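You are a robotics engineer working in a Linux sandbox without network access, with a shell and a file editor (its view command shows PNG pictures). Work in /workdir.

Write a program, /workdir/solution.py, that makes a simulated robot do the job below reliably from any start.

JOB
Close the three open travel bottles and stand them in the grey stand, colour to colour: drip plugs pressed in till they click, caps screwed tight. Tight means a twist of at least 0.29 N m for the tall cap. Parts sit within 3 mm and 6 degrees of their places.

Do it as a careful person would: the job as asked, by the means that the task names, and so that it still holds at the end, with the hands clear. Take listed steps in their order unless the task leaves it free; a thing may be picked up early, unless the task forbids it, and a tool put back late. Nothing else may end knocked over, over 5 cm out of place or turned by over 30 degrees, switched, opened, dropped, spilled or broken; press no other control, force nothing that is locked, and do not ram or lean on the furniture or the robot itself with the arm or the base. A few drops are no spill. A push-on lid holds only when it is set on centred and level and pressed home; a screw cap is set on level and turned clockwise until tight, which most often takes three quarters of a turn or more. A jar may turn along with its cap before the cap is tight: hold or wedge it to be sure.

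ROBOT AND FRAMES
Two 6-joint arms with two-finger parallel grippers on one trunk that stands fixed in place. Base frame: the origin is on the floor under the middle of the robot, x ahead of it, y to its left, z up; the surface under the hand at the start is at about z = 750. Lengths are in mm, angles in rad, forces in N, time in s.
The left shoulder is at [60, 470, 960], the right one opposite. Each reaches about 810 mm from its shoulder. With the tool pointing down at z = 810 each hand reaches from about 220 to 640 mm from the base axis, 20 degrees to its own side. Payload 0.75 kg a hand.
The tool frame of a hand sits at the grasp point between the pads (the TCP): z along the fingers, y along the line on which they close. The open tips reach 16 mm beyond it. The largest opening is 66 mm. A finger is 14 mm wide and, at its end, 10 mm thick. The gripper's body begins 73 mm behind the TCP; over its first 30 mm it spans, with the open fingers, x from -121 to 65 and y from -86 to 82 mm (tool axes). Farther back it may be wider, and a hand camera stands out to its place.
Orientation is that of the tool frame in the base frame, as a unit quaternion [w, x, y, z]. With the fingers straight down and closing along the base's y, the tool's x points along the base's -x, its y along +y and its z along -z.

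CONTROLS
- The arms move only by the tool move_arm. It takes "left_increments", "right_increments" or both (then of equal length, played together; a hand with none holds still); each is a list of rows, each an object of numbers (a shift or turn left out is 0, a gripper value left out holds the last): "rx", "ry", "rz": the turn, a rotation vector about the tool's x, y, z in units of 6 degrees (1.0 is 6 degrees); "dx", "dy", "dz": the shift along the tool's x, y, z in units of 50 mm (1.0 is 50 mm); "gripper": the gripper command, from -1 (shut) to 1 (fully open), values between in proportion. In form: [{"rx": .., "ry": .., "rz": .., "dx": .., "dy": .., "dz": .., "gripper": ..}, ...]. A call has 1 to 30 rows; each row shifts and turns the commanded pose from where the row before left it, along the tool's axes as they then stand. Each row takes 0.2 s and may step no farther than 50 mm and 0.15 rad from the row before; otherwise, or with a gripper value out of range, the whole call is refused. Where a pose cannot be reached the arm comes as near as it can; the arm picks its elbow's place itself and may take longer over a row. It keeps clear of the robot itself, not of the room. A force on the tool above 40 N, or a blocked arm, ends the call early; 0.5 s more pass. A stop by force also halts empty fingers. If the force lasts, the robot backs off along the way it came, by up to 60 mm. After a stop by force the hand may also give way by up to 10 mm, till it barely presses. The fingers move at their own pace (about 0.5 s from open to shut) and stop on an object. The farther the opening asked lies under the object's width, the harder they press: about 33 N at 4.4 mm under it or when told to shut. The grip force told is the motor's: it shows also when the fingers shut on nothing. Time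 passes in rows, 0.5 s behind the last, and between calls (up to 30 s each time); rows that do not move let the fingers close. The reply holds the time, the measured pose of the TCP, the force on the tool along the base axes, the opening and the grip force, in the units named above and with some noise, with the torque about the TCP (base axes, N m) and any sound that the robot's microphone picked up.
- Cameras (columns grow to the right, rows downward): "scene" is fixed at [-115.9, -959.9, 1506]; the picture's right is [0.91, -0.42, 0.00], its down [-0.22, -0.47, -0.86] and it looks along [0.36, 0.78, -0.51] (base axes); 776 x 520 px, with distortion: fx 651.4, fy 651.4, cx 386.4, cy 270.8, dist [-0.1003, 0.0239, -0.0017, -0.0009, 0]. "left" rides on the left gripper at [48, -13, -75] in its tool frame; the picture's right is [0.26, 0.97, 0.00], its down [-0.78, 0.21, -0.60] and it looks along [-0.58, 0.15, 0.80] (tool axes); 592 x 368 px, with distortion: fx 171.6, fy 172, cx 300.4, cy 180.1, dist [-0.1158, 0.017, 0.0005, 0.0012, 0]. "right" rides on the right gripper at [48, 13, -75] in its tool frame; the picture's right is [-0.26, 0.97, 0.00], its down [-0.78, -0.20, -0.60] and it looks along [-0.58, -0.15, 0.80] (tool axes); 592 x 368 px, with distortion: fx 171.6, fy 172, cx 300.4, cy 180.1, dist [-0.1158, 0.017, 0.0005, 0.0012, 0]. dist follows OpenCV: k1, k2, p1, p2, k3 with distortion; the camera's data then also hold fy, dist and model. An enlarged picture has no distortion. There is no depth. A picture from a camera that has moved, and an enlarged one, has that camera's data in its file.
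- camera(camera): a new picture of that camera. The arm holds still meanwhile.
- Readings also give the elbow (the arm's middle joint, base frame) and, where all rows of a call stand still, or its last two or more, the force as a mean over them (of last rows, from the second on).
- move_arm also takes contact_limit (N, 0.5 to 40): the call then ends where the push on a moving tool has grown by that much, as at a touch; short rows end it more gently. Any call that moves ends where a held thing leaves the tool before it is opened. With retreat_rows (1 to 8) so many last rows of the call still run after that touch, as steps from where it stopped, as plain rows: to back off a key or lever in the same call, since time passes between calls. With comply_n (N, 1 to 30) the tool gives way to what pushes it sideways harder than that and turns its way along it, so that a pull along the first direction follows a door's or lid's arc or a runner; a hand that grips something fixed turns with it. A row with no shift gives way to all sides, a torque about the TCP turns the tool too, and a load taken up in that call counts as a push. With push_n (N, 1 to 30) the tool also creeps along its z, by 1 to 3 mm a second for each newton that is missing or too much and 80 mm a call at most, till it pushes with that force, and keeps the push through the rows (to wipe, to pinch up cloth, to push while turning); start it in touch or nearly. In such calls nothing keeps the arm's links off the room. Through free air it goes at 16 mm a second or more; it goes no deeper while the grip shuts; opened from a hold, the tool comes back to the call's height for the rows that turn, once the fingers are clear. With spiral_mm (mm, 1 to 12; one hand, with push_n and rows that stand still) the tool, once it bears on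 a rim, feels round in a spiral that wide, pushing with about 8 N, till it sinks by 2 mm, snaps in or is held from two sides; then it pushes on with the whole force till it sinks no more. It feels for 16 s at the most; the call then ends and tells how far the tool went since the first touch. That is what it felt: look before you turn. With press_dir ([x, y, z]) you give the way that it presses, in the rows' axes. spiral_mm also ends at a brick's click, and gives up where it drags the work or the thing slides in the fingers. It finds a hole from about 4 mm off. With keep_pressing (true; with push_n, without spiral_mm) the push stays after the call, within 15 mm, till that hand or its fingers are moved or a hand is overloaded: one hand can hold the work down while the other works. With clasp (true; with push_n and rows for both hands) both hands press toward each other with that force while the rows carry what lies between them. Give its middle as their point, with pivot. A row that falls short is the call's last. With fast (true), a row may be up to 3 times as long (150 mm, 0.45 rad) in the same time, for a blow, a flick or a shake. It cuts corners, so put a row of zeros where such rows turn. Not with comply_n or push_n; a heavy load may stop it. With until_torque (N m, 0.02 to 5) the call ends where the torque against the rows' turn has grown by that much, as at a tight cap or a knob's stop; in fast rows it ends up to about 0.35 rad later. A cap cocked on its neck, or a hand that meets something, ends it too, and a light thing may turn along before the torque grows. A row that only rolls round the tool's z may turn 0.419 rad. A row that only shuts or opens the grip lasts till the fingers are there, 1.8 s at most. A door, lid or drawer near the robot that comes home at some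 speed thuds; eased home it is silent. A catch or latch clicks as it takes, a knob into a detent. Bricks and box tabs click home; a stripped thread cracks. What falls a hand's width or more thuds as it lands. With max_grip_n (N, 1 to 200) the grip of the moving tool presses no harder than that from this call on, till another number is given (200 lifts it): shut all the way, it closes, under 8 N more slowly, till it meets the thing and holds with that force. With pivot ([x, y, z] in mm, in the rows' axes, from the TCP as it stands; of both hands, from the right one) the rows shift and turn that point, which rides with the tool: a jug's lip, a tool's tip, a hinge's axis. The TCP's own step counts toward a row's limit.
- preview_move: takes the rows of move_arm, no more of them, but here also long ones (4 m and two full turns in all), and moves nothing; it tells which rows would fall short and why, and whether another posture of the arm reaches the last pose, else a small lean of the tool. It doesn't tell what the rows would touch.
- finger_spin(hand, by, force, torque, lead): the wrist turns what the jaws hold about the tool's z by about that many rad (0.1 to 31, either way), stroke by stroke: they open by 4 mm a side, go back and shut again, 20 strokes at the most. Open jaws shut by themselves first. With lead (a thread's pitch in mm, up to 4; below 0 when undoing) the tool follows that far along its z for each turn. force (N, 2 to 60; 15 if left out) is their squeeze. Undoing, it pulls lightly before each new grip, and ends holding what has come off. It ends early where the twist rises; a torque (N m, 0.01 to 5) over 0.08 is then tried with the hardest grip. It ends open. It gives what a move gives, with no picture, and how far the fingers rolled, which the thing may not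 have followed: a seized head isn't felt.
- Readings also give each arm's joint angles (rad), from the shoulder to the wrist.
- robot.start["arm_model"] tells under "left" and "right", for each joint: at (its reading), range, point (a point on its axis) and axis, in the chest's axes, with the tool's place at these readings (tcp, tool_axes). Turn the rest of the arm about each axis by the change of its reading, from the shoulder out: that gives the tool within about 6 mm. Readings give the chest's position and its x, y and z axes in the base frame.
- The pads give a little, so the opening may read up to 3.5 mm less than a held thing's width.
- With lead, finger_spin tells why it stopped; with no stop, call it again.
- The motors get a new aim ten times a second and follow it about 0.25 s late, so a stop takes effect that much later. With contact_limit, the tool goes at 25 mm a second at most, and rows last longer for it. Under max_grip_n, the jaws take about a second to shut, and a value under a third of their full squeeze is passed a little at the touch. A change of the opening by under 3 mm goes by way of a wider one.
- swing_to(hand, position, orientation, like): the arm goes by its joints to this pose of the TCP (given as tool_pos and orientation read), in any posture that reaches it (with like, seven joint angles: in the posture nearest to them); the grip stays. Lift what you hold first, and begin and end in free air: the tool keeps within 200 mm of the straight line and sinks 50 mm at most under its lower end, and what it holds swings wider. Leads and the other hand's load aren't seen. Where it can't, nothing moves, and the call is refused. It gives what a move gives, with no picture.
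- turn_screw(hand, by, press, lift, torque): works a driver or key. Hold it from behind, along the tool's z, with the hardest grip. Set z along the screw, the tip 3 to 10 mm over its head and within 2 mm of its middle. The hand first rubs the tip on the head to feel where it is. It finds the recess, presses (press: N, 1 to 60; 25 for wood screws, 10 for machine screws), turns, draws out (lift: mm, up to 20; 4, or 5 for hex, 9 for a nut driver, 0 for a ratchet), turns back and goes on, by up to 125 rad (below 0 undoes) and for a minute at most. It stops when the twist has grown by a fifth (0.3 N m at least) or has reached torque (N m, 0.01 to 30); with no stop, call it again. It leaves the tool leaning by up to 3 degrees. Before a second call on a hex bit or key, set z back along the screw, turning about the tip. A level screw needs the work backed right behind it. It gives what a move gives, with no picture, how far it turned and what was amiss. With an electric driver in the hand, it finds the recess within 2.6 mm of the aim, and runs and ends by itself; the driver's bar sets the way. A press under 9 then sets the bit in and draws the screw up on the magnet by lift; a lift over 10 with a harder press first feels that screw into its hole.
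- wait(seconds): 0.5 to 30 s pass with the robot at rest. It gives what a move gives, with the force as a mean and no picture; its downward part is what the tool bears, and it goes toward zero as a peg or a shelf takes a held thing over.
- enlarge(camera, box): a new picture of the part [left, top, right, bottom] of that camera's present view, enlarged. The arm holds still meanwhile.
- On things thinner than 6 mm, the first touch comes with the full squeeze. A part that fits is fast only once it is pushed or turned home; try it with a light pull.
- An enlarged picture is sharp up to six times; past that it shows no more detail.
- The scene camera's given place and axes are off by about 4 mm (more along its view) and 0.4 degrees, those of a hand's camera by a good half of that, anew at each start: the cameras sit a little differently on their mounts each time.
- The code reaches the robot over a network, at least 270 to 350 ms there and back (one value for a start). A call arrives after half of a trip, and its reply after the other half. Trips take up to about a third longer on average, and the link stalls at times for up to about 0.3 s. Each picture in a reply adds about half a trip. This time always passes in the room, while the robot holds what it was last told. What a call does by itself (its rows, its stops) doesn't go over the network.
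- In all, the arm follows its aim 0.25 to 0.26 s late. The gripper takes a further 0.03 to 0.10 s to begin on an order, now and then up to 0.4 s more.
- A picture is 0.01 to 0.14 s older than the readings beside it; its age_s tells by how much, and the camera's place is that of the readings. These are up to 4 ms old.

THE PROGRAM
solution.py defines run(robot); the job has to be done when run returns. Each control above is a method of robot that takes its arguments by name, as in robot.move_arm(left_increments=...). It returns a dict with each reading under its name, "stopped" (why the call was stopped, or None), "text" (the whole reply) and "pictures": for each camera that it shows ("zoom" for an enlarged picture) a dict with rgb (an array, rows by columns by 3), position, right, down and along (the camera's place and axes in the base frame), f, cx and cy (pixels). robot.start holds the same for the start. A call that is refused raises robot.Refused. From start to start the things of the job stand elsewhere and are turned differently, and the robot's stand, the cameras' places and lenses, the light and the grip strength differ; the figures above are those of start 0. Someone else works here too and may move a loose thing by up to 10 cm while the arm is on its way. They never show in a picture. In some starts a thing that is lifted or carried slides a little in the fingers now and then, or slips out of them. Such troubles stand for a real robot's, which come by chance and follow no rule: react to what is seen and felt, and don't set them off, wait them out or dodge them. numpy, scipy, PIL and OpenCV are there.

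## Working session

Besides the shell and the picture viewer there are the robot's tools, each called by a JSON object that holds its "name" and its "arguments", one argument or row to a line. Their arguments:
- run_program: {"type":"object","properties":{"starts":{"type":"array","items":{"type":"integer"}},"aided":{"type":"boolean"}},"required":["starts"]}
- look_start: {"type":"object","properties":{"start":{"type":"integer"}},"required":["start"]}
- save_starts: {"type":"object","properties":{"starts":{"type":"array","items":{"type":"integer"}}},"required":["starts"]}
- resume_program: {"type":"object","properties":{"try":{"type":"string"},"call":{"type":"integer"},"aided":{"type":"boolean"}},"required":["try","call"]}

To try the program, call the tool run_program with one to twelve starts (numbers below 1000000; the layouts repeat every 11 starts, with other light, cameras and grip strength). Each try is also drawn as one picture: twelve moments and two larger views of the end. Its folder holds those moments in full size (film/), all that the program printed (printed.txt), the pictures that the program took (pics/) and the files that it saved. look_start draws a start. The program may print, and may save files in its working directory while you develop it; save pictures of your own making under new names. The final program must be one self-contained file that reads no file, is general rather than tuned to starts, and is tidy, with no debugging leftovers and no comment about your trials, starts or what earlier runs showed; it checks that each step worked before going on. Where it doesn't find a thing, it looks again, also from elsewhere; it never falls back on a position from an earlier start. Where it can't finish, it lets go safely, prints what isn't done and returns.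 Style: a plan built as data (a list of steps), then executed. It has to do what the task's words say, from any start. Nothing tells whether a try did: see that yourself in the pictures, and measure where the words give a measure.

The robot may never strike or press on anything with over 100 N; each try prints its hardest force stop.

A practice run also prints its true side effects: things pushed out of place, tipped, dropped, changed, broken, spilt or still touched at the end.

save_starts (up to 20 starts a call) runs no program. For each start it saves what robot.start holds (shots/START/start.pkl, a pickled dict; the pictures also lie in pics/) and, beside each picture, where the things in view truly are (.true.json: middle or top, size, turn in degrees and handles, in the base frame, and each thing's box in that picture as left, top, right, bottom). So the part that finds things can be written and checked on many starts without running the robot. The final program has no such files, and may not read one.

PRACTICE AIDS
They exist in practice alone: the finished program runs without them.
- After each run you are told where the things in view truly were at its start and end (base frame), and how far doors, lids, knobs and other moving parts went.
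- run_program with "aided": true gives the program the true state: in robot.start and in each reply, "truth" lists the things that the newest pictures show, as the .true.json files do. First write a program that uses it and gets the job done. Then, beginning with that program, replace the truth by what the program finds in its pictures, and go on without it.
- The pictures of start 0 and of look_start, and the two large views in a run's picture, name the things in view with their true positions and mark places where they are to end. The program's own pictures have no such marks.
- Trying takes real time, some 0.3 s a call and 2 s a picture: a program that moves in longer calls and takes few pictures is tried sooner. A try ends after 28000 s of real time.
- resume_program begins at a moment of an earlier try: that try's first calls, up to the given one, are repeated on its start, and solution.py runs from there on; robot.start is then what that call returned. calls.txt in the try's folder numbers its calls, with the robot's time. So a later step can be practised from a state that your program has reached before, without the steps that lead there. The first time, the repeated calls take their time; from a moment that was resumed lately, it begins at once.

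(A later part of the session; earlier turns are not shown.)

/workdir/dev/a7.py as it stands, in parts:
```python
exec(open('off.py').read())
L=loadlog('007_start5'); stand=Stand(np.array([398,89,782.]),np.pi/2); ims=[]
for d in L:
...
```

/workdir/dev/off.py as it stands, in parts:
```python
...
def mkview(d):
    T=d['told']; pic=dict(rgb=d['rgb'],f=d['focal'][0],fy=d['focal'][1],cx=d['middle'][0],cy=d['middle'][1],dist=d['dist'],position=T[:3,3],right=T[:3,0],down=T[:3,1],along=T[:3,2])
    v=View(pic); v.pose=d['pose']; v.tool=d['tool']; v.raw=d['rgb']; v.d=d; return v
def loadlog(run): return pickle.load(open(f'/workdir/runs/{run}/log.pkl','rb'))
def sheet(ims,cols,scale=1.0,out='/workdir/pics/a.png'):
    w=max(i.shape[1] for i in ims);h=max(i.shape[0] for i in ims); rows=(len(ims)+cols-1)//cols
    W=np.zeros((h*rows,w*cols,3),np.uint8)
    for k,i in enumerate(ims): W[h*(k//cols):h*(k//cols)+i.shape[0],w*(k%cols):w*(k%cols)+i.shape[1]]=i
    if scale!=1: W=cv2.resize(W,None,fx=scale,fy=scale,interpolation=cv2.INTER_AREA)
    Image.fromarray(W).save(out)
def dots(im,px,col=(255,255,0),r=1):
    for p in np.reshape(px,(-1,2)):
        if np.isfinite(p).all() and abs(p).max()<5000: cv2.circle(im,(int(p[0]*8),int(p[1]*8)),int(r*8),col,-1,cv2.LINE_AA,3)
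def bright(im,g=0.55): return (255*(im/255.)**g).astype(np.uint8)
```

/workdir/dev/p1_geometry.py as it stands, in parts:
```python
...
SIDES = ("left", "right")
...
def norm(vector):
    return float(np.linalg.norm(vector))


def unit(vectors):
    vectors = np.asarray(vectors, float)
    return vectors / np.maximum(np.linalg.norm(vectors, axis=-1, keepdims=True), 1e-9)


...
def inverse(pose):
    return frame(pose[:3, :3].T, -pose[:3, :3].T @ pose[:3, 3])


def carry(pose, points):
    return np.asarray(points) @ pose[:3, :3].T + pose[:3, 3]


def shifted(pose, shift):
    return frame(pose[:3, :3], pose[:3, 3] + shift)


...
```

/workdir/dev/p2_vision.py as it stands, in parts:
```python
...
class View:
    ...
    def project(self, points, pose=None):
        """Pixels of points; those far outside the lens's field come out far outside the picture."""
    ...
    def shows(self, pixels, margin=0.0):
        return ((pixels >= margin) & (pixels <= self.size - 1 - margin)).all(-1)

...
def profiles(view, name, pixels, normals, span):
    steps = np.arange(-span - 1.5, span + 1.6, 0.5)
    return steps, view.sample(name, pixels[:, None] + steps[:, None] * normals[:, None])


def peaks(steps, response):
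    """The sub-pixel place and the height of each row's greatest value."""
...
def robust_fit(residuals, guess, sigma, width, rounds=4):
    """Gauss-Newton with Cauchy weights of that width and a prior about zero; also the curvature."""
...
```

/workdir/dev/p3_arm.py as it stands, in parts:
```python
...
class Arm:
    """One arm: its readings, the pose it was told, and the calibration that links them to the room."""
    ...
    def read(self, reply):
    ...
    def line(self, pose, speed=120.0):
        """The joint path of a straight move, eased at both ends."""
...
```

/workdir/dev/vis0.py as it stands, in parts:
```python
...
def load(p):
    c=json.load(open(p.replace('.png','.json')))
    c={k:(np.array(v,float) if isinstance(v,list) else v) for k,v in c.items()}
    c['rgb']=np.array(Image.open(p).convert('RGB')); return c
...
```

View /workdir/pics/a.png

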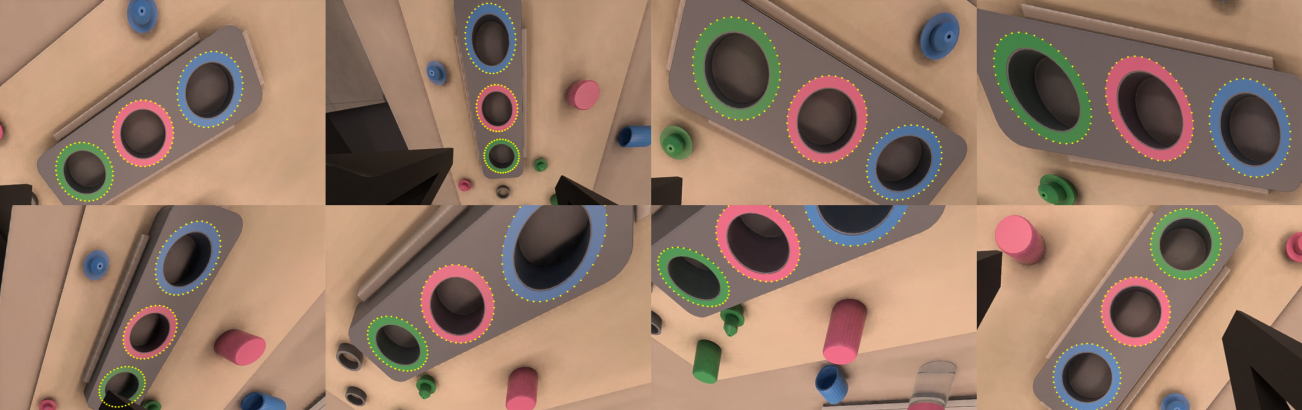

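```bash
cd /workdir/dev && cat > a8.py <<'E'
exec(open('off.py').read())
L=loadlog('007_start5'); V=[mkview(d) for d in L if d['tag']=='carve']
g=np.arange(-140,90,2.),np.arange(-100,101,2.),np.arange(-220,25,2.)
P=np.stack(np.meshgrid(*g,indexing='ij'),-1).reshape(-1,3); miss=np.zeros(len(P),int); seen=np.zeros(len(P),int)
for v in V:
    m=(v.rgb.max(-1)<105)&(np.ptp(v.rgb,axis=-1)<28); m=cv2.dilate(m.astype(np.uint8),np.ones((3,3)))
    px=v.project(carry(v.tool,P)); ok=v.shows(px); i=px[ok].round().astype(int)
    miss[ok]+=m[i[:,1],i[:,0]]==0; seen+=ok
occ=((miss<=1)&(seen>10)).reshape([len(a) for a in g])
ims=[]
for ax,(a,b) in((1,(0,2)),(0,(1,2)),(2,(0,1))):
    o=occ if ax!=2 else occ[:,:,g[2]>-125]
    im=(255-np.clip(o.sum(ax)*5+60*(o.sum(ax)>0),0,255)).astype(np.uint8).T; im=cv2.cvtColor(cv2.resize(im,None,fx=4,fy=4,interpolation=cv2.INTER_NEAREST),cv2.COLOR_GRAY2RGB)
    for t in range(-220,101,20):
        x=int((t-g[a][0])*2+2); y=int((t-g[b][0])*2+2)
        cv2.line(im,(x,0),(x,8),(255,0,0)); cv2.putText(im,str(t),(x-12,20),0,0.3,(255,0,0)); cv2.line(im,(0,y),(8,y),(255,0,0)); cv2.putText(im,str(t),(10,y+3),0,0.3,(255,0,0))
    ims.append(im)
sheet(ims,3)
for z in range(16,-130,-6):
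    k=np.argmin(abs(g[2]-z)); o=occ[:,:,k]; n,lab,stt,_=cv2.connectedComponentsWithStats(o.astype(np.uint8))
    print(z,[(f'x {g[0][s[1]]:.0f}..{g[0][s[1]+s[3]-1]:.0f} y {g[1][s[0]]:.0f}..{g[1][s[0]+s[2]-1]:.0f}') for s in stt[1:] if s[4]>3])
E
python3 a8.py
```

```text
16 []
10 ['x -2..8 y -36..-34', 'x -2..8 y 32..36']
4 ['x -6..10 y -38..-34', 'x -6..10 y 32..40']
-2 ['x -10..12 y 34..44', 'x -8..12 y -42..-32']
-8 ['x -12..14 y -46..-34', 'x -12..12 y 34..46']
-14 ['x -14..16 y -48..-34', 'x -14..0 y 34..46', 'x 4..14 y 34..50']
-20 ['x -18..-2 y 36..50', 'x -16..-4 y -50..-36', 'x 6..18 y -50..-34', 'x 6..18 y 34..50']
-26 ['x -18..-6 y -52..-36', 'x -20..-4 y 36..54', 'x 4..20 y -52..-36', 'x 6..18 y 34..52']
-32 ['x -22..-8 y -54..-38', 'x -22..-6 y 38..54', 'x 6..20 y -54..-34', 'x 8..20 y 34..54']
-38 ['x -26..-6 y 38..56', 'x -24..-6 y -56..-38', 'x -4..4 y -38..-36', 'x -2..2 y 36..38', 'x 6..22 y -56..-36', 'x 8..24 y 34..56']
-44 ['x -26..2 y -58..-36', 'x -26..-10 y 38..58', 'x -10..0 y 54..56', 'x -2..4 y 36..56', 'x 8..26 y -58..-36', 'x 10..26 y 36..58']
-50 ['x -26..26 y -60..-36', 'x -26..26 y 36..60']
-56 ['x -26..26 y -64..-34', 'x -26..26 y 36..62', 'x -24..-22 y -6..2']
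-62 ['x -26..26 y -70..-32', 'x -28..26 y -28..70', 'x -16..-12 y -6..2']
-68 ['x -28..22 y -72..72']
-74 ['x -28..22 y -74..74', 'x 44..58 y -20..-4']
-80 ['x -34..62 y -76..74']
-86 ['x -38..60 y -76..76', 'x 20..22 y 26..30']
-92 ['x -102..-84 y -16..14', 'x -38..30 y -78..78', 'x 48..52 y -18..-14']
-98 ['x -106..-74 y -22..22', 'x -38..30 y -74..74']
-104 ['x -108..-62 y -24..24', 'x -44..30 y -66..70']
-110 ['x -110..36 y -64..60']
-116 ['x -112..34 y -38..46']
-122 ['x -104..28 y -28..30', 'x 22..26 y -36..-30']
-128 ['x -94..24 y -28..24', 'x -20..-12 y 28..36', 'x 18..20 y -34..-32', 'x 22..26 y -32..-24']
```

View /workdir/pics/a.png

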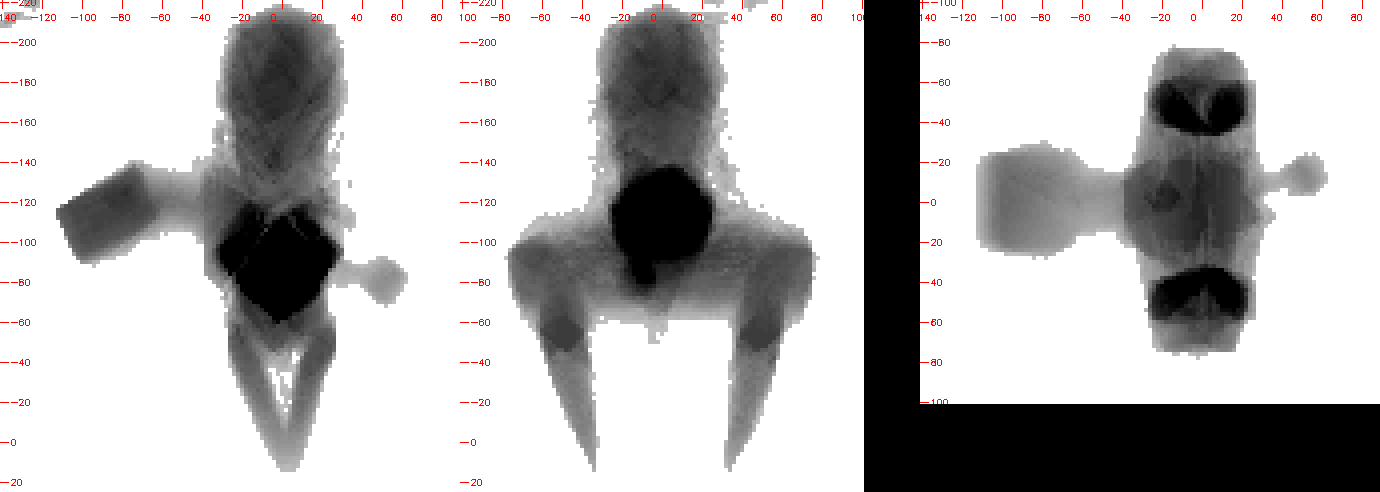

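```bash
cd /workdir/dev && cat > p2b_outline.py <<'E'


# ---------------------------------------------------------------- outlines of solids

def hull_of(view, points, pose=None):
    """The corners of a convex solid's outline: their places, their pixels, the sides' normals."""
    pixels = view.project(points, pose)
    order = cv2.convexHull(np.float32(pixels), returnPoints=False)[:, 0]
    points, pixels = points[order], pixels[order]
    sides = np.roll(pixels, -1, 0) - pixels
    return points, pixels, unit(sides[:, ::-1] * [1, -1])


def depth_in(hull, pixels):
    """How far inside a convex outline pixels lie; below zero they are outside."""
    _, corners, normals = hull
    return ((corners * normals).sum(1) - pixels @ normals.T).min(-1)


def outline(view, solids, count=90, pose=None):
    """Points along the joint outline of convex solids, with their pixels and outward normals."""
    hulls = [hull_of(view, solid, pose) for solid in solids]
    lengths = [np.r_[0, np.cumsum(np.linalg.norm(np.roll(h[1], -1, 0) - h[1], axis=1))] for h in hulls]
    step = max(max(run[-1] for run in lengths) / count, 0.7)
    found = []
    for hull, run in zip(hulls, lengths):
        corners, _, normals = hull
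        at = np.arange(step / 2, run[-1], step)
        side = np.searchsorted(run, at) - 1
        share = ((at - run[side]) / (run[side + 1] - run[side]))[:, None]
        points = corners[side] * (1 - share) + np.roll(corners, -1, 0)[side] * share
        pixels = view.project(points, pose)
        free = view.shows(pixels, 2)
        for other in hulls:
            if other is not hull:
                free &= depth_in(other, pixels) < -0.3
        found.append(np.c_[points, pixels, normals[side]][free])
    return np.split(np.concatenate(found), [3, 5], 1)
E
mv p2_vision.py p2a_vision.py
cat > a9.py <<'E'
exec(open('off.py').read())
def finger(p,w,sg):
    z0,a,t,s0,b,s,u=p
    return np.array([[x*xx,sg*(w/2+y),z] for z,xx,ys in((z0,a,(s0,t)),(-25,b,(s,u))) for x in(-1,1) for y in ys])
D=[]
for run in('007_start5','007_start2'):
    for d in loadlog(run):
        if d['tag']=='fingers' and d['w']>10:
            v=mkview(d); v.pose=d['mount'].copy(); D.append((v,d['w'],run=='007_start2'))
def parts(x,v,w,k):
    pose=shifted(v.pose,x[7+3*k:10+3*k])
    return pose,[finger(x[:7],w,sg) for sg in(-1,1)]
x=np.r_[15,5,1.5,0,19,1,18,np.zeros(6)]
for span in(25,18,12,8,5,4,3,3):
    obs=[]
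    for v,w,k in D:
        pose,F=parts(x,v,w,int(k))
        for j,f in enumerate(F):
            hull=hull_of(v,f,pose); idx=[np.argmin(abs(f-c).sum(1)) for c in hull[0]]
            for i,(i0,i1) in enumerate(zip(idx,np.roll(idx,-1))):
                if f[i0,2]<0 and f[i1,2]<0: continue
                L=norm(hull[1][i]-np.roll(hull[1],-1,0)[i]); sh=np.linspace(0.08,0.92,max(2,int(L/6)))
                P=f[i0]*(1-sh[:,None])+f[i1]*sh[:,None]; px=v.project(P,pose); n=np.tile(hull[2][i],(len(px),1))
                st,val=profiles(v,'light',px,n,span); off,h=peaks(st[3:-3],(val[:,6:]-val[:,:-6])/(val[:,6:]+val[:,:-6]))
                ok=(h>0.15)&(P[:,2]>-15)&v.shows(px,5); obs.append((v,w,int(k),j,i0,i1,sh[ok],(px+n*off[:,None])[ok],n[ok]))
    def res(x):
        out=[]
        for v,w,k,j,i0,i1,sh,e,n in obs:
            pose,F=parts(x,v,w,k); f=F[j]; out.append(((v.project(f[i0]*(1-sh[:,None])+f[i1]*sh[:,None],pose)-e)*n).sum(1))
        return np.r_[np.concatenate(out),x[7:]*[2,2,.3,2,2,.3],x[3]*3,(x[0]-15)*10]
    r=least_squares(res,x,loss='cauchy',f_scale=span/4); x=r.x
print(x,np.median(abs(r.fun)),(abs(r.fun)<1).mean())
ims=[]
for v,w,k in D:
    pose,F=parts(x,v,w,int(k)); im=bright(v.raw); dots(im,outline(v,F,120,pose)[1]); ims.append(im); print(shifted(v.pose,x[7+3*k:10+3*k])[:3,3])
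sheet(ims[:2]+ims[3:5],2)
E
python3 a9.py
```

```text
[15.    5.12  1.75  0.15 13.34  2.05 18.96 -2.4  -0.26 -2.92 -3.05  0.28 -2.33] 0.4123165230496044 0.7204450625869263
[ 43.68 -12.05 -75.11]
[ 43.68 -12.05 -75.11]
[ 43.68 -12.05 -75.11]
[ 48.37 -13.63 -79.81]
[ 48.37 -13.63 -79.81]
[ 48.37 -13.63 -79.81]
```

View /workdir/pics/a.png

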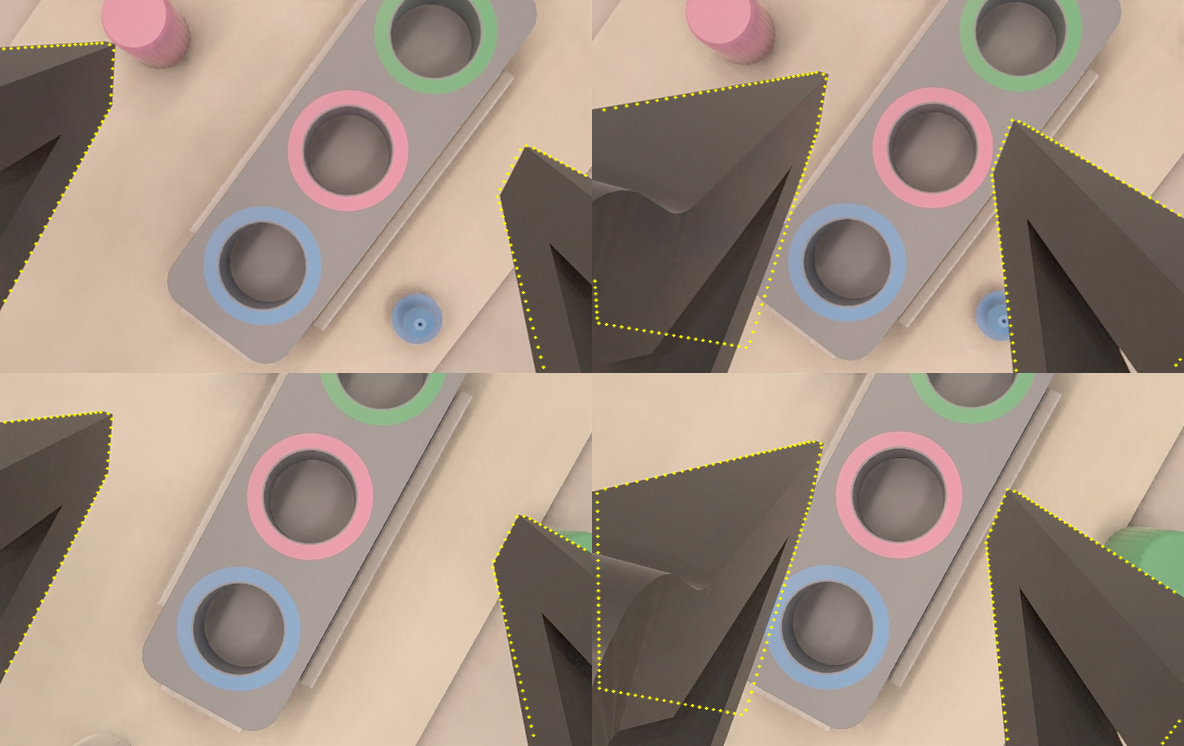

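```bash
cd /workdir/dev && cat >> p2b_outline.py <<'E'


# ---------------------------------------------------------------- the fingers in the picture

TIP_X, TIP_Z = 0.0, 15.0
FINGER_SECTIONS = ((0.0, 5.1, 0.15, 1.75), (-40.0, 13.3, 2.0, 19.0))


def finger_solids(width, sections=FINGER_SECTIONS):
    """Both fingers in the tool's frame; a section is depth, half breadth, inner and outer face."""
    return [np.array([[TIP_X + x * half, way * (width / 2 + y), TIP_Z + depth]
                      for depth, half, *faces in sections for x in (-1, 1) for y in faces])
            for way in (-1, 1)]


def fit_fingers(view, width):
    """How far the camera sits from its assumed place on the hand, or None if that is unclear."""
    mount = inverse(view.tool) @ view.pose
    scale = view.scale(carry(view.tool, [0, 0, TIP_Z]))
    shift = np.zeros(3)
    for slack in (9.0, 6.0, 4.0, 2.5, 1.5, 1.0, 1.0):
        span = max(2.0, slack * scale)
        points, pixels, normals = outline(view, finger_solids(width), 240, shifted(mount, shift))
        steps, light = profiles(view, "light", pixels, normals, span)
        offset, rise = peaks(steps[3:-3], (light[:, 6:] - light[:, :-6]) / (light[:, 6:] + light[:, :-6] + 30))
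        edges = pixels + normals * offset[:, None]
        near_tip = points[:, 2] > TIP_Z - 22
        weight = np.where(points[:, 2] > TIP_Z - 4, 1.0, 0.4) * (rise > 0.1) * near_tip

        def misfit(shift):
            return ((view.project(points, shifted(mount, shift)) - edges) * normals).sum(1) * weight

        shift, _ = robust_fit(misfit, shift, np.full(3, 4.0), max(0.3, span / 6))
    good = (abs(misfit(shift)) < 0.8) & (weight > 0)
    return shift if good.sum() > 0.55 * near_tip.sum() else None
E
cat > a10.py <<'E'
exec(open('off.py').read())
class Fake: pass
out={s:[] for s in SIDES}
for s in range(20):
    r=Fake(); r.start=pickle.load(open(f'../shots/{s}/start.pkl','rb'))
    for h in SIDES:
        a=Arm(r,h); v=a.lens; v.tool=a.pose; sh=fit_fingers(v,a.width)
        if sh is not None: out[h].append(sh)
for h in SIDES: print(h,len(out[h]),np.mean(out[h],0),np.std(out[h],0))
print(a.told_mount)
E
python3 a10.py
```

```text
left 20 [-2.63  0.5  -2.74] [1.82 1.36 2.24]
right 20 [-3.56 -0.26 -0.63] [1.4  1.35 2.36]
[[ -0.26  -0.77  -0.58  47.54]
 [  0.97  -0.21  -0.15  13.11]
 [ -0.    -0.6    0.8  -75.84]
 [  0.     0.     0.     1.  ]]
```

```bash
cd /workdir/dev; ls -la; cat build.sh; cat p1_geometry.py
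```

```text
total 196
drwxr-xr-x 2 agent agent  4096 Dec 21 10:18 .
drwxr-xr-x 8 agent agent  4096 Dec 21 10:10 ..
-rw-r--r-- 1 agent agent   691 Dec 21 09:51 a1.py
-rw-r--r-- 1 agent agent   391 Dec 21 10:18 a10.py
-rw-r--r-- 1 agent agent  1229 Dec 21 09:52 a2.py
-rw-r--r-- 1 agent agent   930 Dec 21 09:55 a3.py
-rw-r--r-- 1 agent agent  1523 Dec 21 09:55 a4.py
-rw-r--r-- 1 agent agent   813 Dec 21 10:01 a5.py
-rw-r--r-- 1 agent agent   260 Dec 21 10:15 a6.py
-rw-r--r-- 1 agent agent   585 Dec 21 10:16 a7.py
-rw-r--r-- 1 agent agent  1417 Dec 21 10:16 a8.py
-rw-r--r-- 1 agent agent  1936 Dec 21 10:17 a9.py
-rw-r--r-- 1 agent agent  3870 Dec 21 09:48 base0.py
-rwxr-xr-x 1 agent agent   128 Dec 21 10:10 build.sh
-rw-r--r-- 1 agent agent 15190 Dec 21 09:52 cal0.pkl
-rw-r--r-- 1 agent agent 11216 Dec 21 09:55 cal_004_start1.pkl
-rw-r--r-- 1 agent agent 11797 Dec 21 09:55 cal_004_start16.pkl
-rw-r--r-- 1 agent agent 11216 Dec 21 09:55 cal_004_start2.pkl
-rw-r--r-- 1 agent agent 11215 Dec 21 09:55 cal_004_start9.pkl
-rw-r--r-- 1 agent agent  1300 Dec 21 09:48 e1.py
-rw-r--r-- 1 agent agent   960 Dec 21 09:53 e2.py
-rw-r--r-- 1 agent agent  1555 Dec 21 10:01 e3.py
-rw-r--r-- 1 agent agent  1204 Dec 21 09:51 kin0.py
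-rw-r--r-- 1 agent agent  1258 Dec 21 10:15 off.py
-rw-r--r-- 1 agent agent  6141 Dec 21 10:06 p1_geometry.py
-rw-r--r-- 1 agent agent  9342 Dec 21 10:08 p2a_vision.py
-rw-r--r-- 1 agent agent  3426 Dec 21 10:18 p2b_outline.py
-rw-r--r-- 1 agent agent  9758 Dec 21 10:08 p3_arm.py
-rw-r--r-- 1 agent agent   695 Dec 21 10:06 t1.py
-rw-r--r-- 1 agent agent   732 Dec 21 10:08 t2.py
-rw-r--r-- 1 agent agent  3455 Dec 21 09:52 vis0.py
-rw-r--r-- 1 agent agent  1053 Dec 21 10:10 x1.py
-rw-r--r-- 1 agent agent  2684 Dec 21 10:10 x_common.py
#!/bin/bash
cd /workdir/dev; cat p[0-9]*.py "$@" > ../solution.py; python3 -m py_compile ../solution.py && wc -l ../solution.py
"""Close three travel bottles (drip plug, then screw cap) and stand them in their stand.

Lengths are in mm, angles in rad and poses are 4 x 4 matrices, unless a name says otherwise.
"""
import itertools
from dataclasses import dataclass, field, replace

import cv2
import numpy as np
from scipy.ndimage import map_coordinates
from scipy.optimize import least_squares
from scipy.spatial.transform import Rotation

SIDES = ("left", "right")
COLOURS = ("blue", "pink", "green")
UP = np.array([0.0, 0.0, 1.0])
DEG = np.pi / 180

TABLE_Z = 750.0
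BOARD_Z = 756.0
STAND_Z = 782.0
HOLE_OFFSET = {"blue": 60.0, "pink": 0.0, "green": -60.0}
RING_RADII = (19.0, 25.0)


class Setback(Exception):
    """A step did not work out; it may be tried again from what is seen then."""


# ---------------------------------------------------------------- geometry

def norm(vector):
    return float(np.linalg.norm(vector))


def unit(vectors):
    vectors = np.asarray(vectors, float)
    return vectors / np.maximum(np.linalg.norm(vectors, axis=-1, keepdims=True), 1e-9)


def rot(vector):
    return cv2.Rodrigues(np.asarray(vector, float))[0]


def rot_y(angle):
    c, s = np.cos(angle), np.sin(angle)
    return np.array([[c, 0, s], [0, 1, 0], [-s, 0, c]])


def rot_z(angle):
    c, s = np.cos(angle), np.sin(angle)
    return np.array([[c, -s, 0], [s, c, 0], [0, 0, 1]])


def turn_of(matrix):
    return Rotation.from_matrix(matrix[:3, :3]).as_rotvec()


def angle_between(a, b):
    return float(np.arctan2(norm(np.cross(a, b)), np.dot(a, b)))


def turn_onto(a, b):
    """The smallest rotation that takes direction a to direction b."""
    return rot(unit(np.cross(a, b)) * angle_between(a, b))


def wrap(angle):
    return (angle + np.pi) % (2 * np.pi) - np.pi


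def bearing(vector):
    return float(np.arctan2(vector[1], vector[0]))


def level(angle):
    return np.array([np.cos(angle), np.sin(angle), 0.0])


def across(axis):
    """Two unit vectors square to an axis and to each other."""
    first = unit(np.cross(axis, [1, 0, 0] if abs(axis[0]) < 0.8 else [0, 1, 0]))
    return first, np.cross(axis, first)


def frame(rotation, position):
    pose = np.eye(4)
    pose[:3, :3], pose[:3, 3] = rotation, position
    return pose


def inverse(pose):
    return frame(pose[:3, :3].T, -pose[:3, :3].T @ pose[:3, 3])


def carry(pose, points):
    return np.asarray(points) @ pose[:3, :3].T + pose[:3, 3]


def shifted(pose, shift):
    return frame(pose[:3, :3], pose[:3, 3] + shift)


def nudge(six):
    """A small pose change given as a shift and a rotation vector."""
    return frame(rot(six[3:]), six[:3])


def gap(pose, target):
    """Shift and rotation vector from one pose to another, in the axes they are given in."""
    return np.r_[target[:3, 3] - pose[:3, 3], turn_of(target[:3, :3] @ pose[:3, :3].T)]


def blend(pose, target, share):
    step = gap(pose, target) * share
    return frame(rot(step[3:]) @ pose[:3, :3], pose[:3, 3] + step[:3])


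def hand_axes(heading, lean=0.0, roll=0.0):
    """Tool axes with the fingers down, swung by `lean` toward `heading`, then rolled."""
    return rot_z(heading) @ rot_y(np.pi - lean) @ rot_z(roll)


# ---------------------------------------------------------------- kinematics

class Chain:
    """Closed-form kinematics of one arm, built from the robot's own description of it."""

    JOINTS = [0, 1, 3, 4, 5, 6]

    def __init__(self, model, chest):
        at = np.array(model["at"])[self.JOINTS]
        points = np.array(model["point"])[self.JOINTS]
        upper = points[2] - points[1]
        self.limits = np.array(model["range"])[self.JOINTS]
        self.sign = np.sign(model["axis"][0][2])
        self.upper = norm(upper)
        self.fore = norm(points[4] - points[2])
        self.hand = norm(model["tcp"] - points[4])
        self.kink = np.arccos(upper[2] / self.upper) - at[1]
        self.base = chest @ frame(np.eye(3), points[1])
        self.zero = np.zeros(6)
        self.twist = np.eye(3)
        axes = chest[:3, :3] @ np.array(model["tool_axes"]).T
        self.twist = rot_z(turn_of(self.pose(at)[:3, :3].T @ axes)[2])

    @property
    def shoulder(self):
        return self.base[:3, 3]

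    def links(self, joints):
        """The elbow, the wrist and the tool's pose."""
        q = joints + self.zero
        plane = self.base[:3, :3] @ rot_z(self.sign * q[0])
        elbow = self.shoulder + plane @ rot_y(q[1] + self.kink)[:, 2] * self.upper
        fore = plane @ rot_y(q[1] + q[2])
        wrist = elbow + fore[:, 2] * self.fore
        tool = fore @ rot_z(self.sign * q[3]) @ rot_y(q[4]) @ rot_z(self.sign * q[5]) @ self.twist
        return elbow, wrist, frame(tool, wrist + tool[:, 2] * self.hand)

    def pose(self, joints):
        return self.links(joints)[2]

    def jacobian(self, joints):
        here = self.pose(joints)
        return np.array([gap(here, self.pose(joints + step)) / 1e-4 for step in np.eye(6) * 1e-4]).T

    def solve(self, pose, least_bend=0.2):
        """Joints for a pose with the elbow up and the forearm unflipped, or None."""
        local = inverse(self.base) @ pose
        wrist = local[:3, 3] - local[:3, 2] * self.hand
        cosine = (wrist @ wrist - self.upper ** 2 - self.fore ** 2) / (2 * self.upper * self.fore)
        if not -0.8 < cosine < np.cos(least_bend):
            return None
        bend = np.arccos(cosine)
        heading = bearing(wrist)
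        lean = np.arctan2(np.hypot(*wrist[:2]), wrist[2]) - np.arctan2(
            self.fore * np.sin(bend), self.upper + self.fore * cosine)
        rest = (rot_z(heading) @ rot_y(lean + bend)).T @ local[:3, :3] @ self.twist.T
        swivel = (np.arctan2(rest[1, 2], rest[0, 2]) + np.pi / 2) % np.pi - np.pi / 2
        rest = rot_z(-swivel) @ rest
        pitch = np.arctan2(rest[0, 2], rest[2, 2])
        roll = np.arctan2(rest[1, 0], rest[1, 1])
        q = np.array([self.sign * heading, lean - self.kink, bend + self.kink,
                      self.sign * swivel, pitch, self.sign * roll]) - self.zero
        inside = (q > self.limits[:, 0] + 0.04) & (q < self.limits[:, 1] - 0.04)
        return q if inside.all() else None
```

```bash
cd /workdir/dev; cat p2a_vision.py p2b_outline.py
```

```text
# ---------------------------------------------------------------- pictures

TINT_WEIGHTS = {"blue": (-1.0, 0.0, 1.0), "pink": (1.0, -2.0, 1.0), "green": (-1.0, 2.0, -1.0)}
TINT_LEVEL = {"blue": 0.09, "pink": 0.09, "green": 0.15}


class View:
    """A picture with its lens, the camera pose that came with it and the corrected pose."""

    def __init__(self, picture):
        self.rgb = cv2.GaussianBlur(np.asarray(picture["rgb"], np.float32), (0, 0), 0.7)
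        self.size = np.array(self.rgb.shape[1::-1], float)
        self.focal = np.array([picture["f"], picture.get("fy", picture["f"])], float)
        self.middle = np.array([picture["cx"], picture["cy"]], float)
        self.dist = np.array(picture.get("dist", np.zeros(5)), float)
        axes = np.array([picture["right"], picture["down"], picture["along"]], float).T
        self.told = frame(Rotation.from_matrix(axes).as_matrix(), picture["position"])
        self.pose = self.told
        self.tool = None
        self.layers = {}

    @property
    def eye(self):
        return self.pose[:3, 3]

    def project(self, points, pose=None):
        """Pixels of points; those far outside the lens's field come out far outside the picture."""
        pose = self.pose if pose is None else pose
        local = (np.asarray(points) - pose[:3, 3]) @ pose[:3, :3]
        depth = np.maximum(local[..., 2], 1.0)
        x, y = local[..., 0] / depth, local[..., 1] / depth
        if self.dist.any():
            k1, k2, p1, p2, k3 = self.dist
            r2 = np.minimum(x * x + y * y, 7.0)
            gain = 1 + r2 * (k1 + r2 * (k2 + r2 * k3))
            xy = np.clip(x * y, -4, 4)
            x, y = (x * gain + 2 * p1 * xy + p2 * (r2 + 2 * np.minimum(x * x, r2)),
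                    y * gain + 2 * p2 * xy + p1 * (r2 + 2 * np.minimum(y * y, r2)))
        return np.stack([x, y], -1) * self.focal + self.middle

    def rays(self, pixels):
        plain = (np.asarray(pixels, float) - self.middle) / self.focal
        if self.dist.any():
            criteria = (cv2.TERM_CRITERIA_COUNT, 30, 0)
            plain = cv2.undistortPointsIter(plain.reshape(-1, 1, 2), np.eye(3), self.dist,
                                            None, None, criteria).reshape(plain.shape)
        return unit(np.concatenate([plain, np.ones_like(plain[..., :1])], -1) @ self.pose[:3, :3].T)

    def on_level(self, pixels, height):
        rays = self.rays(pixels)
        return self.eye + rays * ((height - self.eye[2]) / np.minimum(rays[..., 2:], -1e-3))

    def shows(self, pixels, margin=0.0):
        return ((pixels >= margin) & (pixels <= self.size - 1 - margin)).all(-1)

    def scale(self, point):
        """Pixels to the millimetre at a point."""
        sides = across(unit(point - self.eye))
        return float(np.mean([norm(self.project(point + s) - self.project(point)) for s in sides]))

    def layer(self, name):
        """A colour's strength regardless of shade, or the brightness for the name "light"."""
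        if name not in self.layers:
            total = self.rgb.sum(-1)
            self.layers[name] = (total / 3 if name == "light"
                                 else self.rgb @ np.float32(TINT_WEIGHTS[name]) / (total + 40))
        return self.layers[name]

    def mask(self, colour):
        return self.layer(colour) > TINT_LEVEL[colour]

    def sample(self, name, pixels, outside=np.nan):
        where = [pixels[..., 1], pixels[..., 0]]
        return map_coordinates(self.layer(name), where, order=1, cval=outside)

    def is_black(self, pixels):
        """Where the picture shows the robot's own black parts."""
        tint = np.max([self.sample(c, pixels, 0) / TINT_LEVEL[c] for c in COLOURS], 0)
        return (self.sample("light", pixels, 0) < 42) & (tint < 1)


def profiles(view, name, pixels, normals, span):
    steps = np.arange(-span - 1.5, span + 1.6, 0.5)
    return steps, view.sample(name, pixels[:, None] + steps[:, None] * normals[:, None])


def peaks(steps, response):
    """The sub-pixel place and the height of each row's greatest value."""
    response = np.nan_to_num(response, nan=-1.0)
    rows = np.arange(len(response))
    best = np.clip(response.argmax(1), 1, response.shape[1] - 2)
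    before, top, after = (response[rows, best + k] for k in (-1, 0, 1))
    fine = np.clip((before - after) / (2 * np.minimum(before - 2 * top + after, -1e-6)), -1, 1)
    return steps[best] + fine * 0.5, top


def colour_edges(view, colour, pixels, normals, span):
    """Where a colour ends along outward normals, and which of these edges are usable."""
    steps, values = profiles(view, colour, pixels, normals, span)
    offset, fall = peaks(steps[3:-3], values[:, :-6] - values[:, 6:])
    edges = pixels + normals * offset[:, None]
    inside = view.sample(colour, edges - 2 * normals, 0) > 0.8 * TINT_LEVEL[colour]
    return edges, (fall > 0.45 * TINT_LEVEL[colour]) & inside


def robust_fit(residuals, guess, sigma, width, rounds=4):
    """Gauss-Newton with Cauchy weights of that width and a prior about zero; also the curvature."""
    x = np.array(guess, float)
    steps = np.diag(np.minimum(sigma, 1.0) * 1e-3)
    for _ in range(rounds):
        error = residuals(x)
        slope = np.array([(residuals(x + s) - error) / s.sum() for s in steps]).T
        weight = 1 / (1 + (error / width) ** 2) / (3 * width) ** 2
        curvature = slope.T @ (slope * weight[:, None])
        x -= np.linalg.solve(curvature + np.diag(sigma ** -2.0),
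                             slope.T @ (weight * error) + x / sigma ** 2)
    return x, curvature


def circle(count):
    angles = np.arange(count) * 2 * np.pi / count
    return np.c_[np.cos(angles), np.sin(angles), np.zeros(count)]


def loop_normals(view, points, outward, pose=None):
    """Pixels of a closed loop of points, with the normals that point the outward way."""
    pixels = view.project(points, pose)
    tangent = np.roll(pixels, -1, 0) - np.roll(pixels, 1, 0)
    normals = unit(tangent[:, ::-1] * [1, -1])
    side = ((view.project(points + 0.1 * outward, pose) - pixels) * normals).sum(1)
    return pixels, normals * np.sign(side)[:, None]


# ---------------------------------------------------------------- the stand

@dataclass
class Stand:
    centre: np.ndarray
    heading: float

    def hole(self, colour):
        return self.centre + level(self.heading) * HOLE_OFFSET[colour]

    def local(self, points):
        return (np.asarray(points) - self.centre) @ rot_z(self.heading)


def spot_stand(view, around, reach):
    """The best match for the three rings in a top view of the picture, and its score (0 to 1)."""
    cell = 2.5
    ticks = np.arange(-reach - 90, reach + 90, cell)
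    ground = np.stack(np.meshgrid(around[0] + ticks, around[1] + ticks, [STAND_Z]), -1)[:, :, 0]
    pixels = view.project(ground).astype(np.float32)
    radius = np.hypot(*np.meshgrid(np.arange(-14, 15), np.arange(-14, 15))) * cell
    ring, blank = (radius > 18.5) & (radius < 25.5), (radius < 14) | ((radius > 29) & (radius < 35))
    kernel = np.float32(ring / ring.sum() - blank / blank.sum())
    match = {}
    for colour in COLOURS:
        top = cv2.remap(np.float32(view.mask(colour)), pixels, None, cv2.INTER_LINEAR)
        match[colour] = cv2.dilate(cv2.filter2D(top, -1, kernel), np.ones((3, 3)))
    best = (-1.0, None)
    for heading in np.arange(0, 360, 5) * DEG:
        total = 0
        for colour in COLOURS:
            shift = np.c_[np.eye(2), -level(heading)[:2] * HOLE_OFFSET[colour] / cell]
            total = total + cv2.warpAffine(match[colour], shift, match[colour].shape) / 3
        total = cv2.GaussianBlur(total, (0, 0), 1)
        where = np.unravel_index(total.argmax(), total.shape)
        if total[where] > best[0]:
            best = (float(total[where]), Stand(ground[where].astype(float), heading))
    return best[1], best[0]


def fit_to_stand(view, stand, start, sigma):
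    """Move the camera till the stand's rings lie on their picture.

    Returns the camera's pose, the curvature of the fit and the share of the rings that was seen.
    """
    ring = circle(60)
    pivot = frame(np.eye(3), stand.centre)

    def camera(x):
        return pivot @ nudge(x) @ inverse(pivot) @ start

    x, scale = np.zeros(6), view.scale(stand.centre)
    for slack in (5.0, 4.0, 2.5, 1.5, 1.0, 1.0):
        span = max(2.0, slack * scale)
        found = []
        for colour, (radius, way) in itertools.product(COLOURS, zip(RING_RADII, (-1, 1))):
            points = stand.hole(colour) + ring * radius
            pixels, normals = loop_normals(view, points, ring * way, camera(x))
            edges, usable = colour_edges(view, colour, pixels, normals, span)
            found.append(np.c_[points, edges, normals][usable])
        points, edges, normals = np.split(np.concatenate(found), [3, 5], 1)

        def misfit(x):
            return ((view.project(points, camera(x)) - edges) * normals).sum(1)

        x, curvature = robust_fit(misfit, x, np.array(sigma), max(0.4, span / 8))
    return camera(x), curvature, (abs(misfit(x)) < max(0.8, 0.35 * scale)).sum() / (6 * len(ring))


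def stand_as_seen(stand, seen):
    """The change of a camera's pose that makes a stand seen at one place lie at another."""
    return frame(rot_z(stand.heading), stand.centre) @ inverse(frame(rot_z(seen.heading), seen.centre))


# ---------------------------------------------------------------- outlines of solids

def hull_of(view, points, pose=None):
    """The corners of a convex solid's outline: their places, their pixels, the sides' normals."""
    pixels = view.project(points, pose)
    order = cv2.convexHull(np.float32(pixels), returnPoints=False)[:, 0]
    points, pixels = points[order], pixels[order]
    sides = np.roll(pixels, -1, 0) - pixels
    return points, pixels, unit(sides[:, ::-1] * [1, -1])


def depth_in(hull, pixels):
    """How far inside a convex outline pixels lie; below zero they are outside."""
    _, corners, normals = hull
    return ((corners * normals).sum(1) - pixels @ normals.T).min(-1)


def outline(view, solids, count=90, pose=None):
    """Points along the joint outline of convex solids, with their pixels and outward normals."""
    hulls = [hull_of(view, solid, pose) for solid in solids]
    lengths = [np.r_[0, np.cumsum(np.linalg.norm(np.roll(h[1], -1, 0) - h[1], axis=1))] for h in hulls]
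    step = max(max(run[-1] for run in lengths) / count, 0.7)
    found = []
    for hull, run in zip(hulls, lengths):
        corners, _, normals = hull
        at = np.arange(step / 2, run[-1], step)
        side = np.searchsorted(run, at) - 1
        share = ((at - run[side]) / (run[side + 1] - run[side]))[:, None]
        points = corners[side] * (1 - share) + np.roll(corners, -1, 0)[side] * share
        pixels = view.project(points, pose)
        free = view.shows(pixels, 2)
        for other in hulls:
            if other is not hull:
                free &= depth_in(other, pixels) < -0.3
        found.append(np.c_[points, pixels, normals[side]][free])
    return np.split(np.concatenate(found), [3, 5], 1)


# ---------------------------------------------------------------- the fingers in the picture

TIP_X, TIP_Z = 0.0, 15.0
FINGER_SECTIONS = ((0.0, 5.1, 0.15, 1.75), (-40.0, 13.3, 2.0, 19.0))


def finger_solids(width, sections=FINGER_SECTIONS):
    """Both fingers in the tool's frame; a section is depth, half breadth, inner and outer face."""
    return [np.array([[TIP_X + x * half, way * (width / 2 + y), TIP_Z + depth]
                      for depth, half, *faces in sections for x in (-1, 1) for y in faces])
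            for way in (-1, 1)]


def fit_fingers(view, width):
    """How far the camera sits from its assumed place on the hand, or None if that is unclear."""
    mount = inverse(view.tool) @ view.pose
    scale = view.scale(carry(view.tool, [0, 0, TIP_Z]))
    shift = np.zeros(3)
    for slack in (9.0, 6.0, 4.0, 2.5, 1.5, 1.0, 1.0):
        span = max(2.0, slack * scale)
        points, pixels, normals = outline(view, finger_solids(width), 240, shifted(mount, shift))
        steps, light = profiles(view, "light", pixels, normals, span)
        offset, rise = peaks(steps[3:-3], (light[:, 6:] - light[:, :-6]) / (light[:, 6:] + light[:, :-6] + 30))
        edges = pixels + normals * offset[:, None]
        near_tip = points[:, 2] > TIP_Z - 22
        weight = np.where(points[:, 2] > TIP_Z - 4, 1.0, 0.4) * (rise > 0.1) * near_tip

        def misfit(shift):
            return ((view.project(points, shifted(mount, shift)) - edges) * normals).sum(1) * weight

        shift, _ = robust_fit(misfit, shift, np.full(3, 4.0), max(0.3, span / 6))
    good = (abs(misfit(shift)) < 0.8) & (weight > 0)
    return shift if good.sum() > 0.55 * near_tip.sum() else None
```

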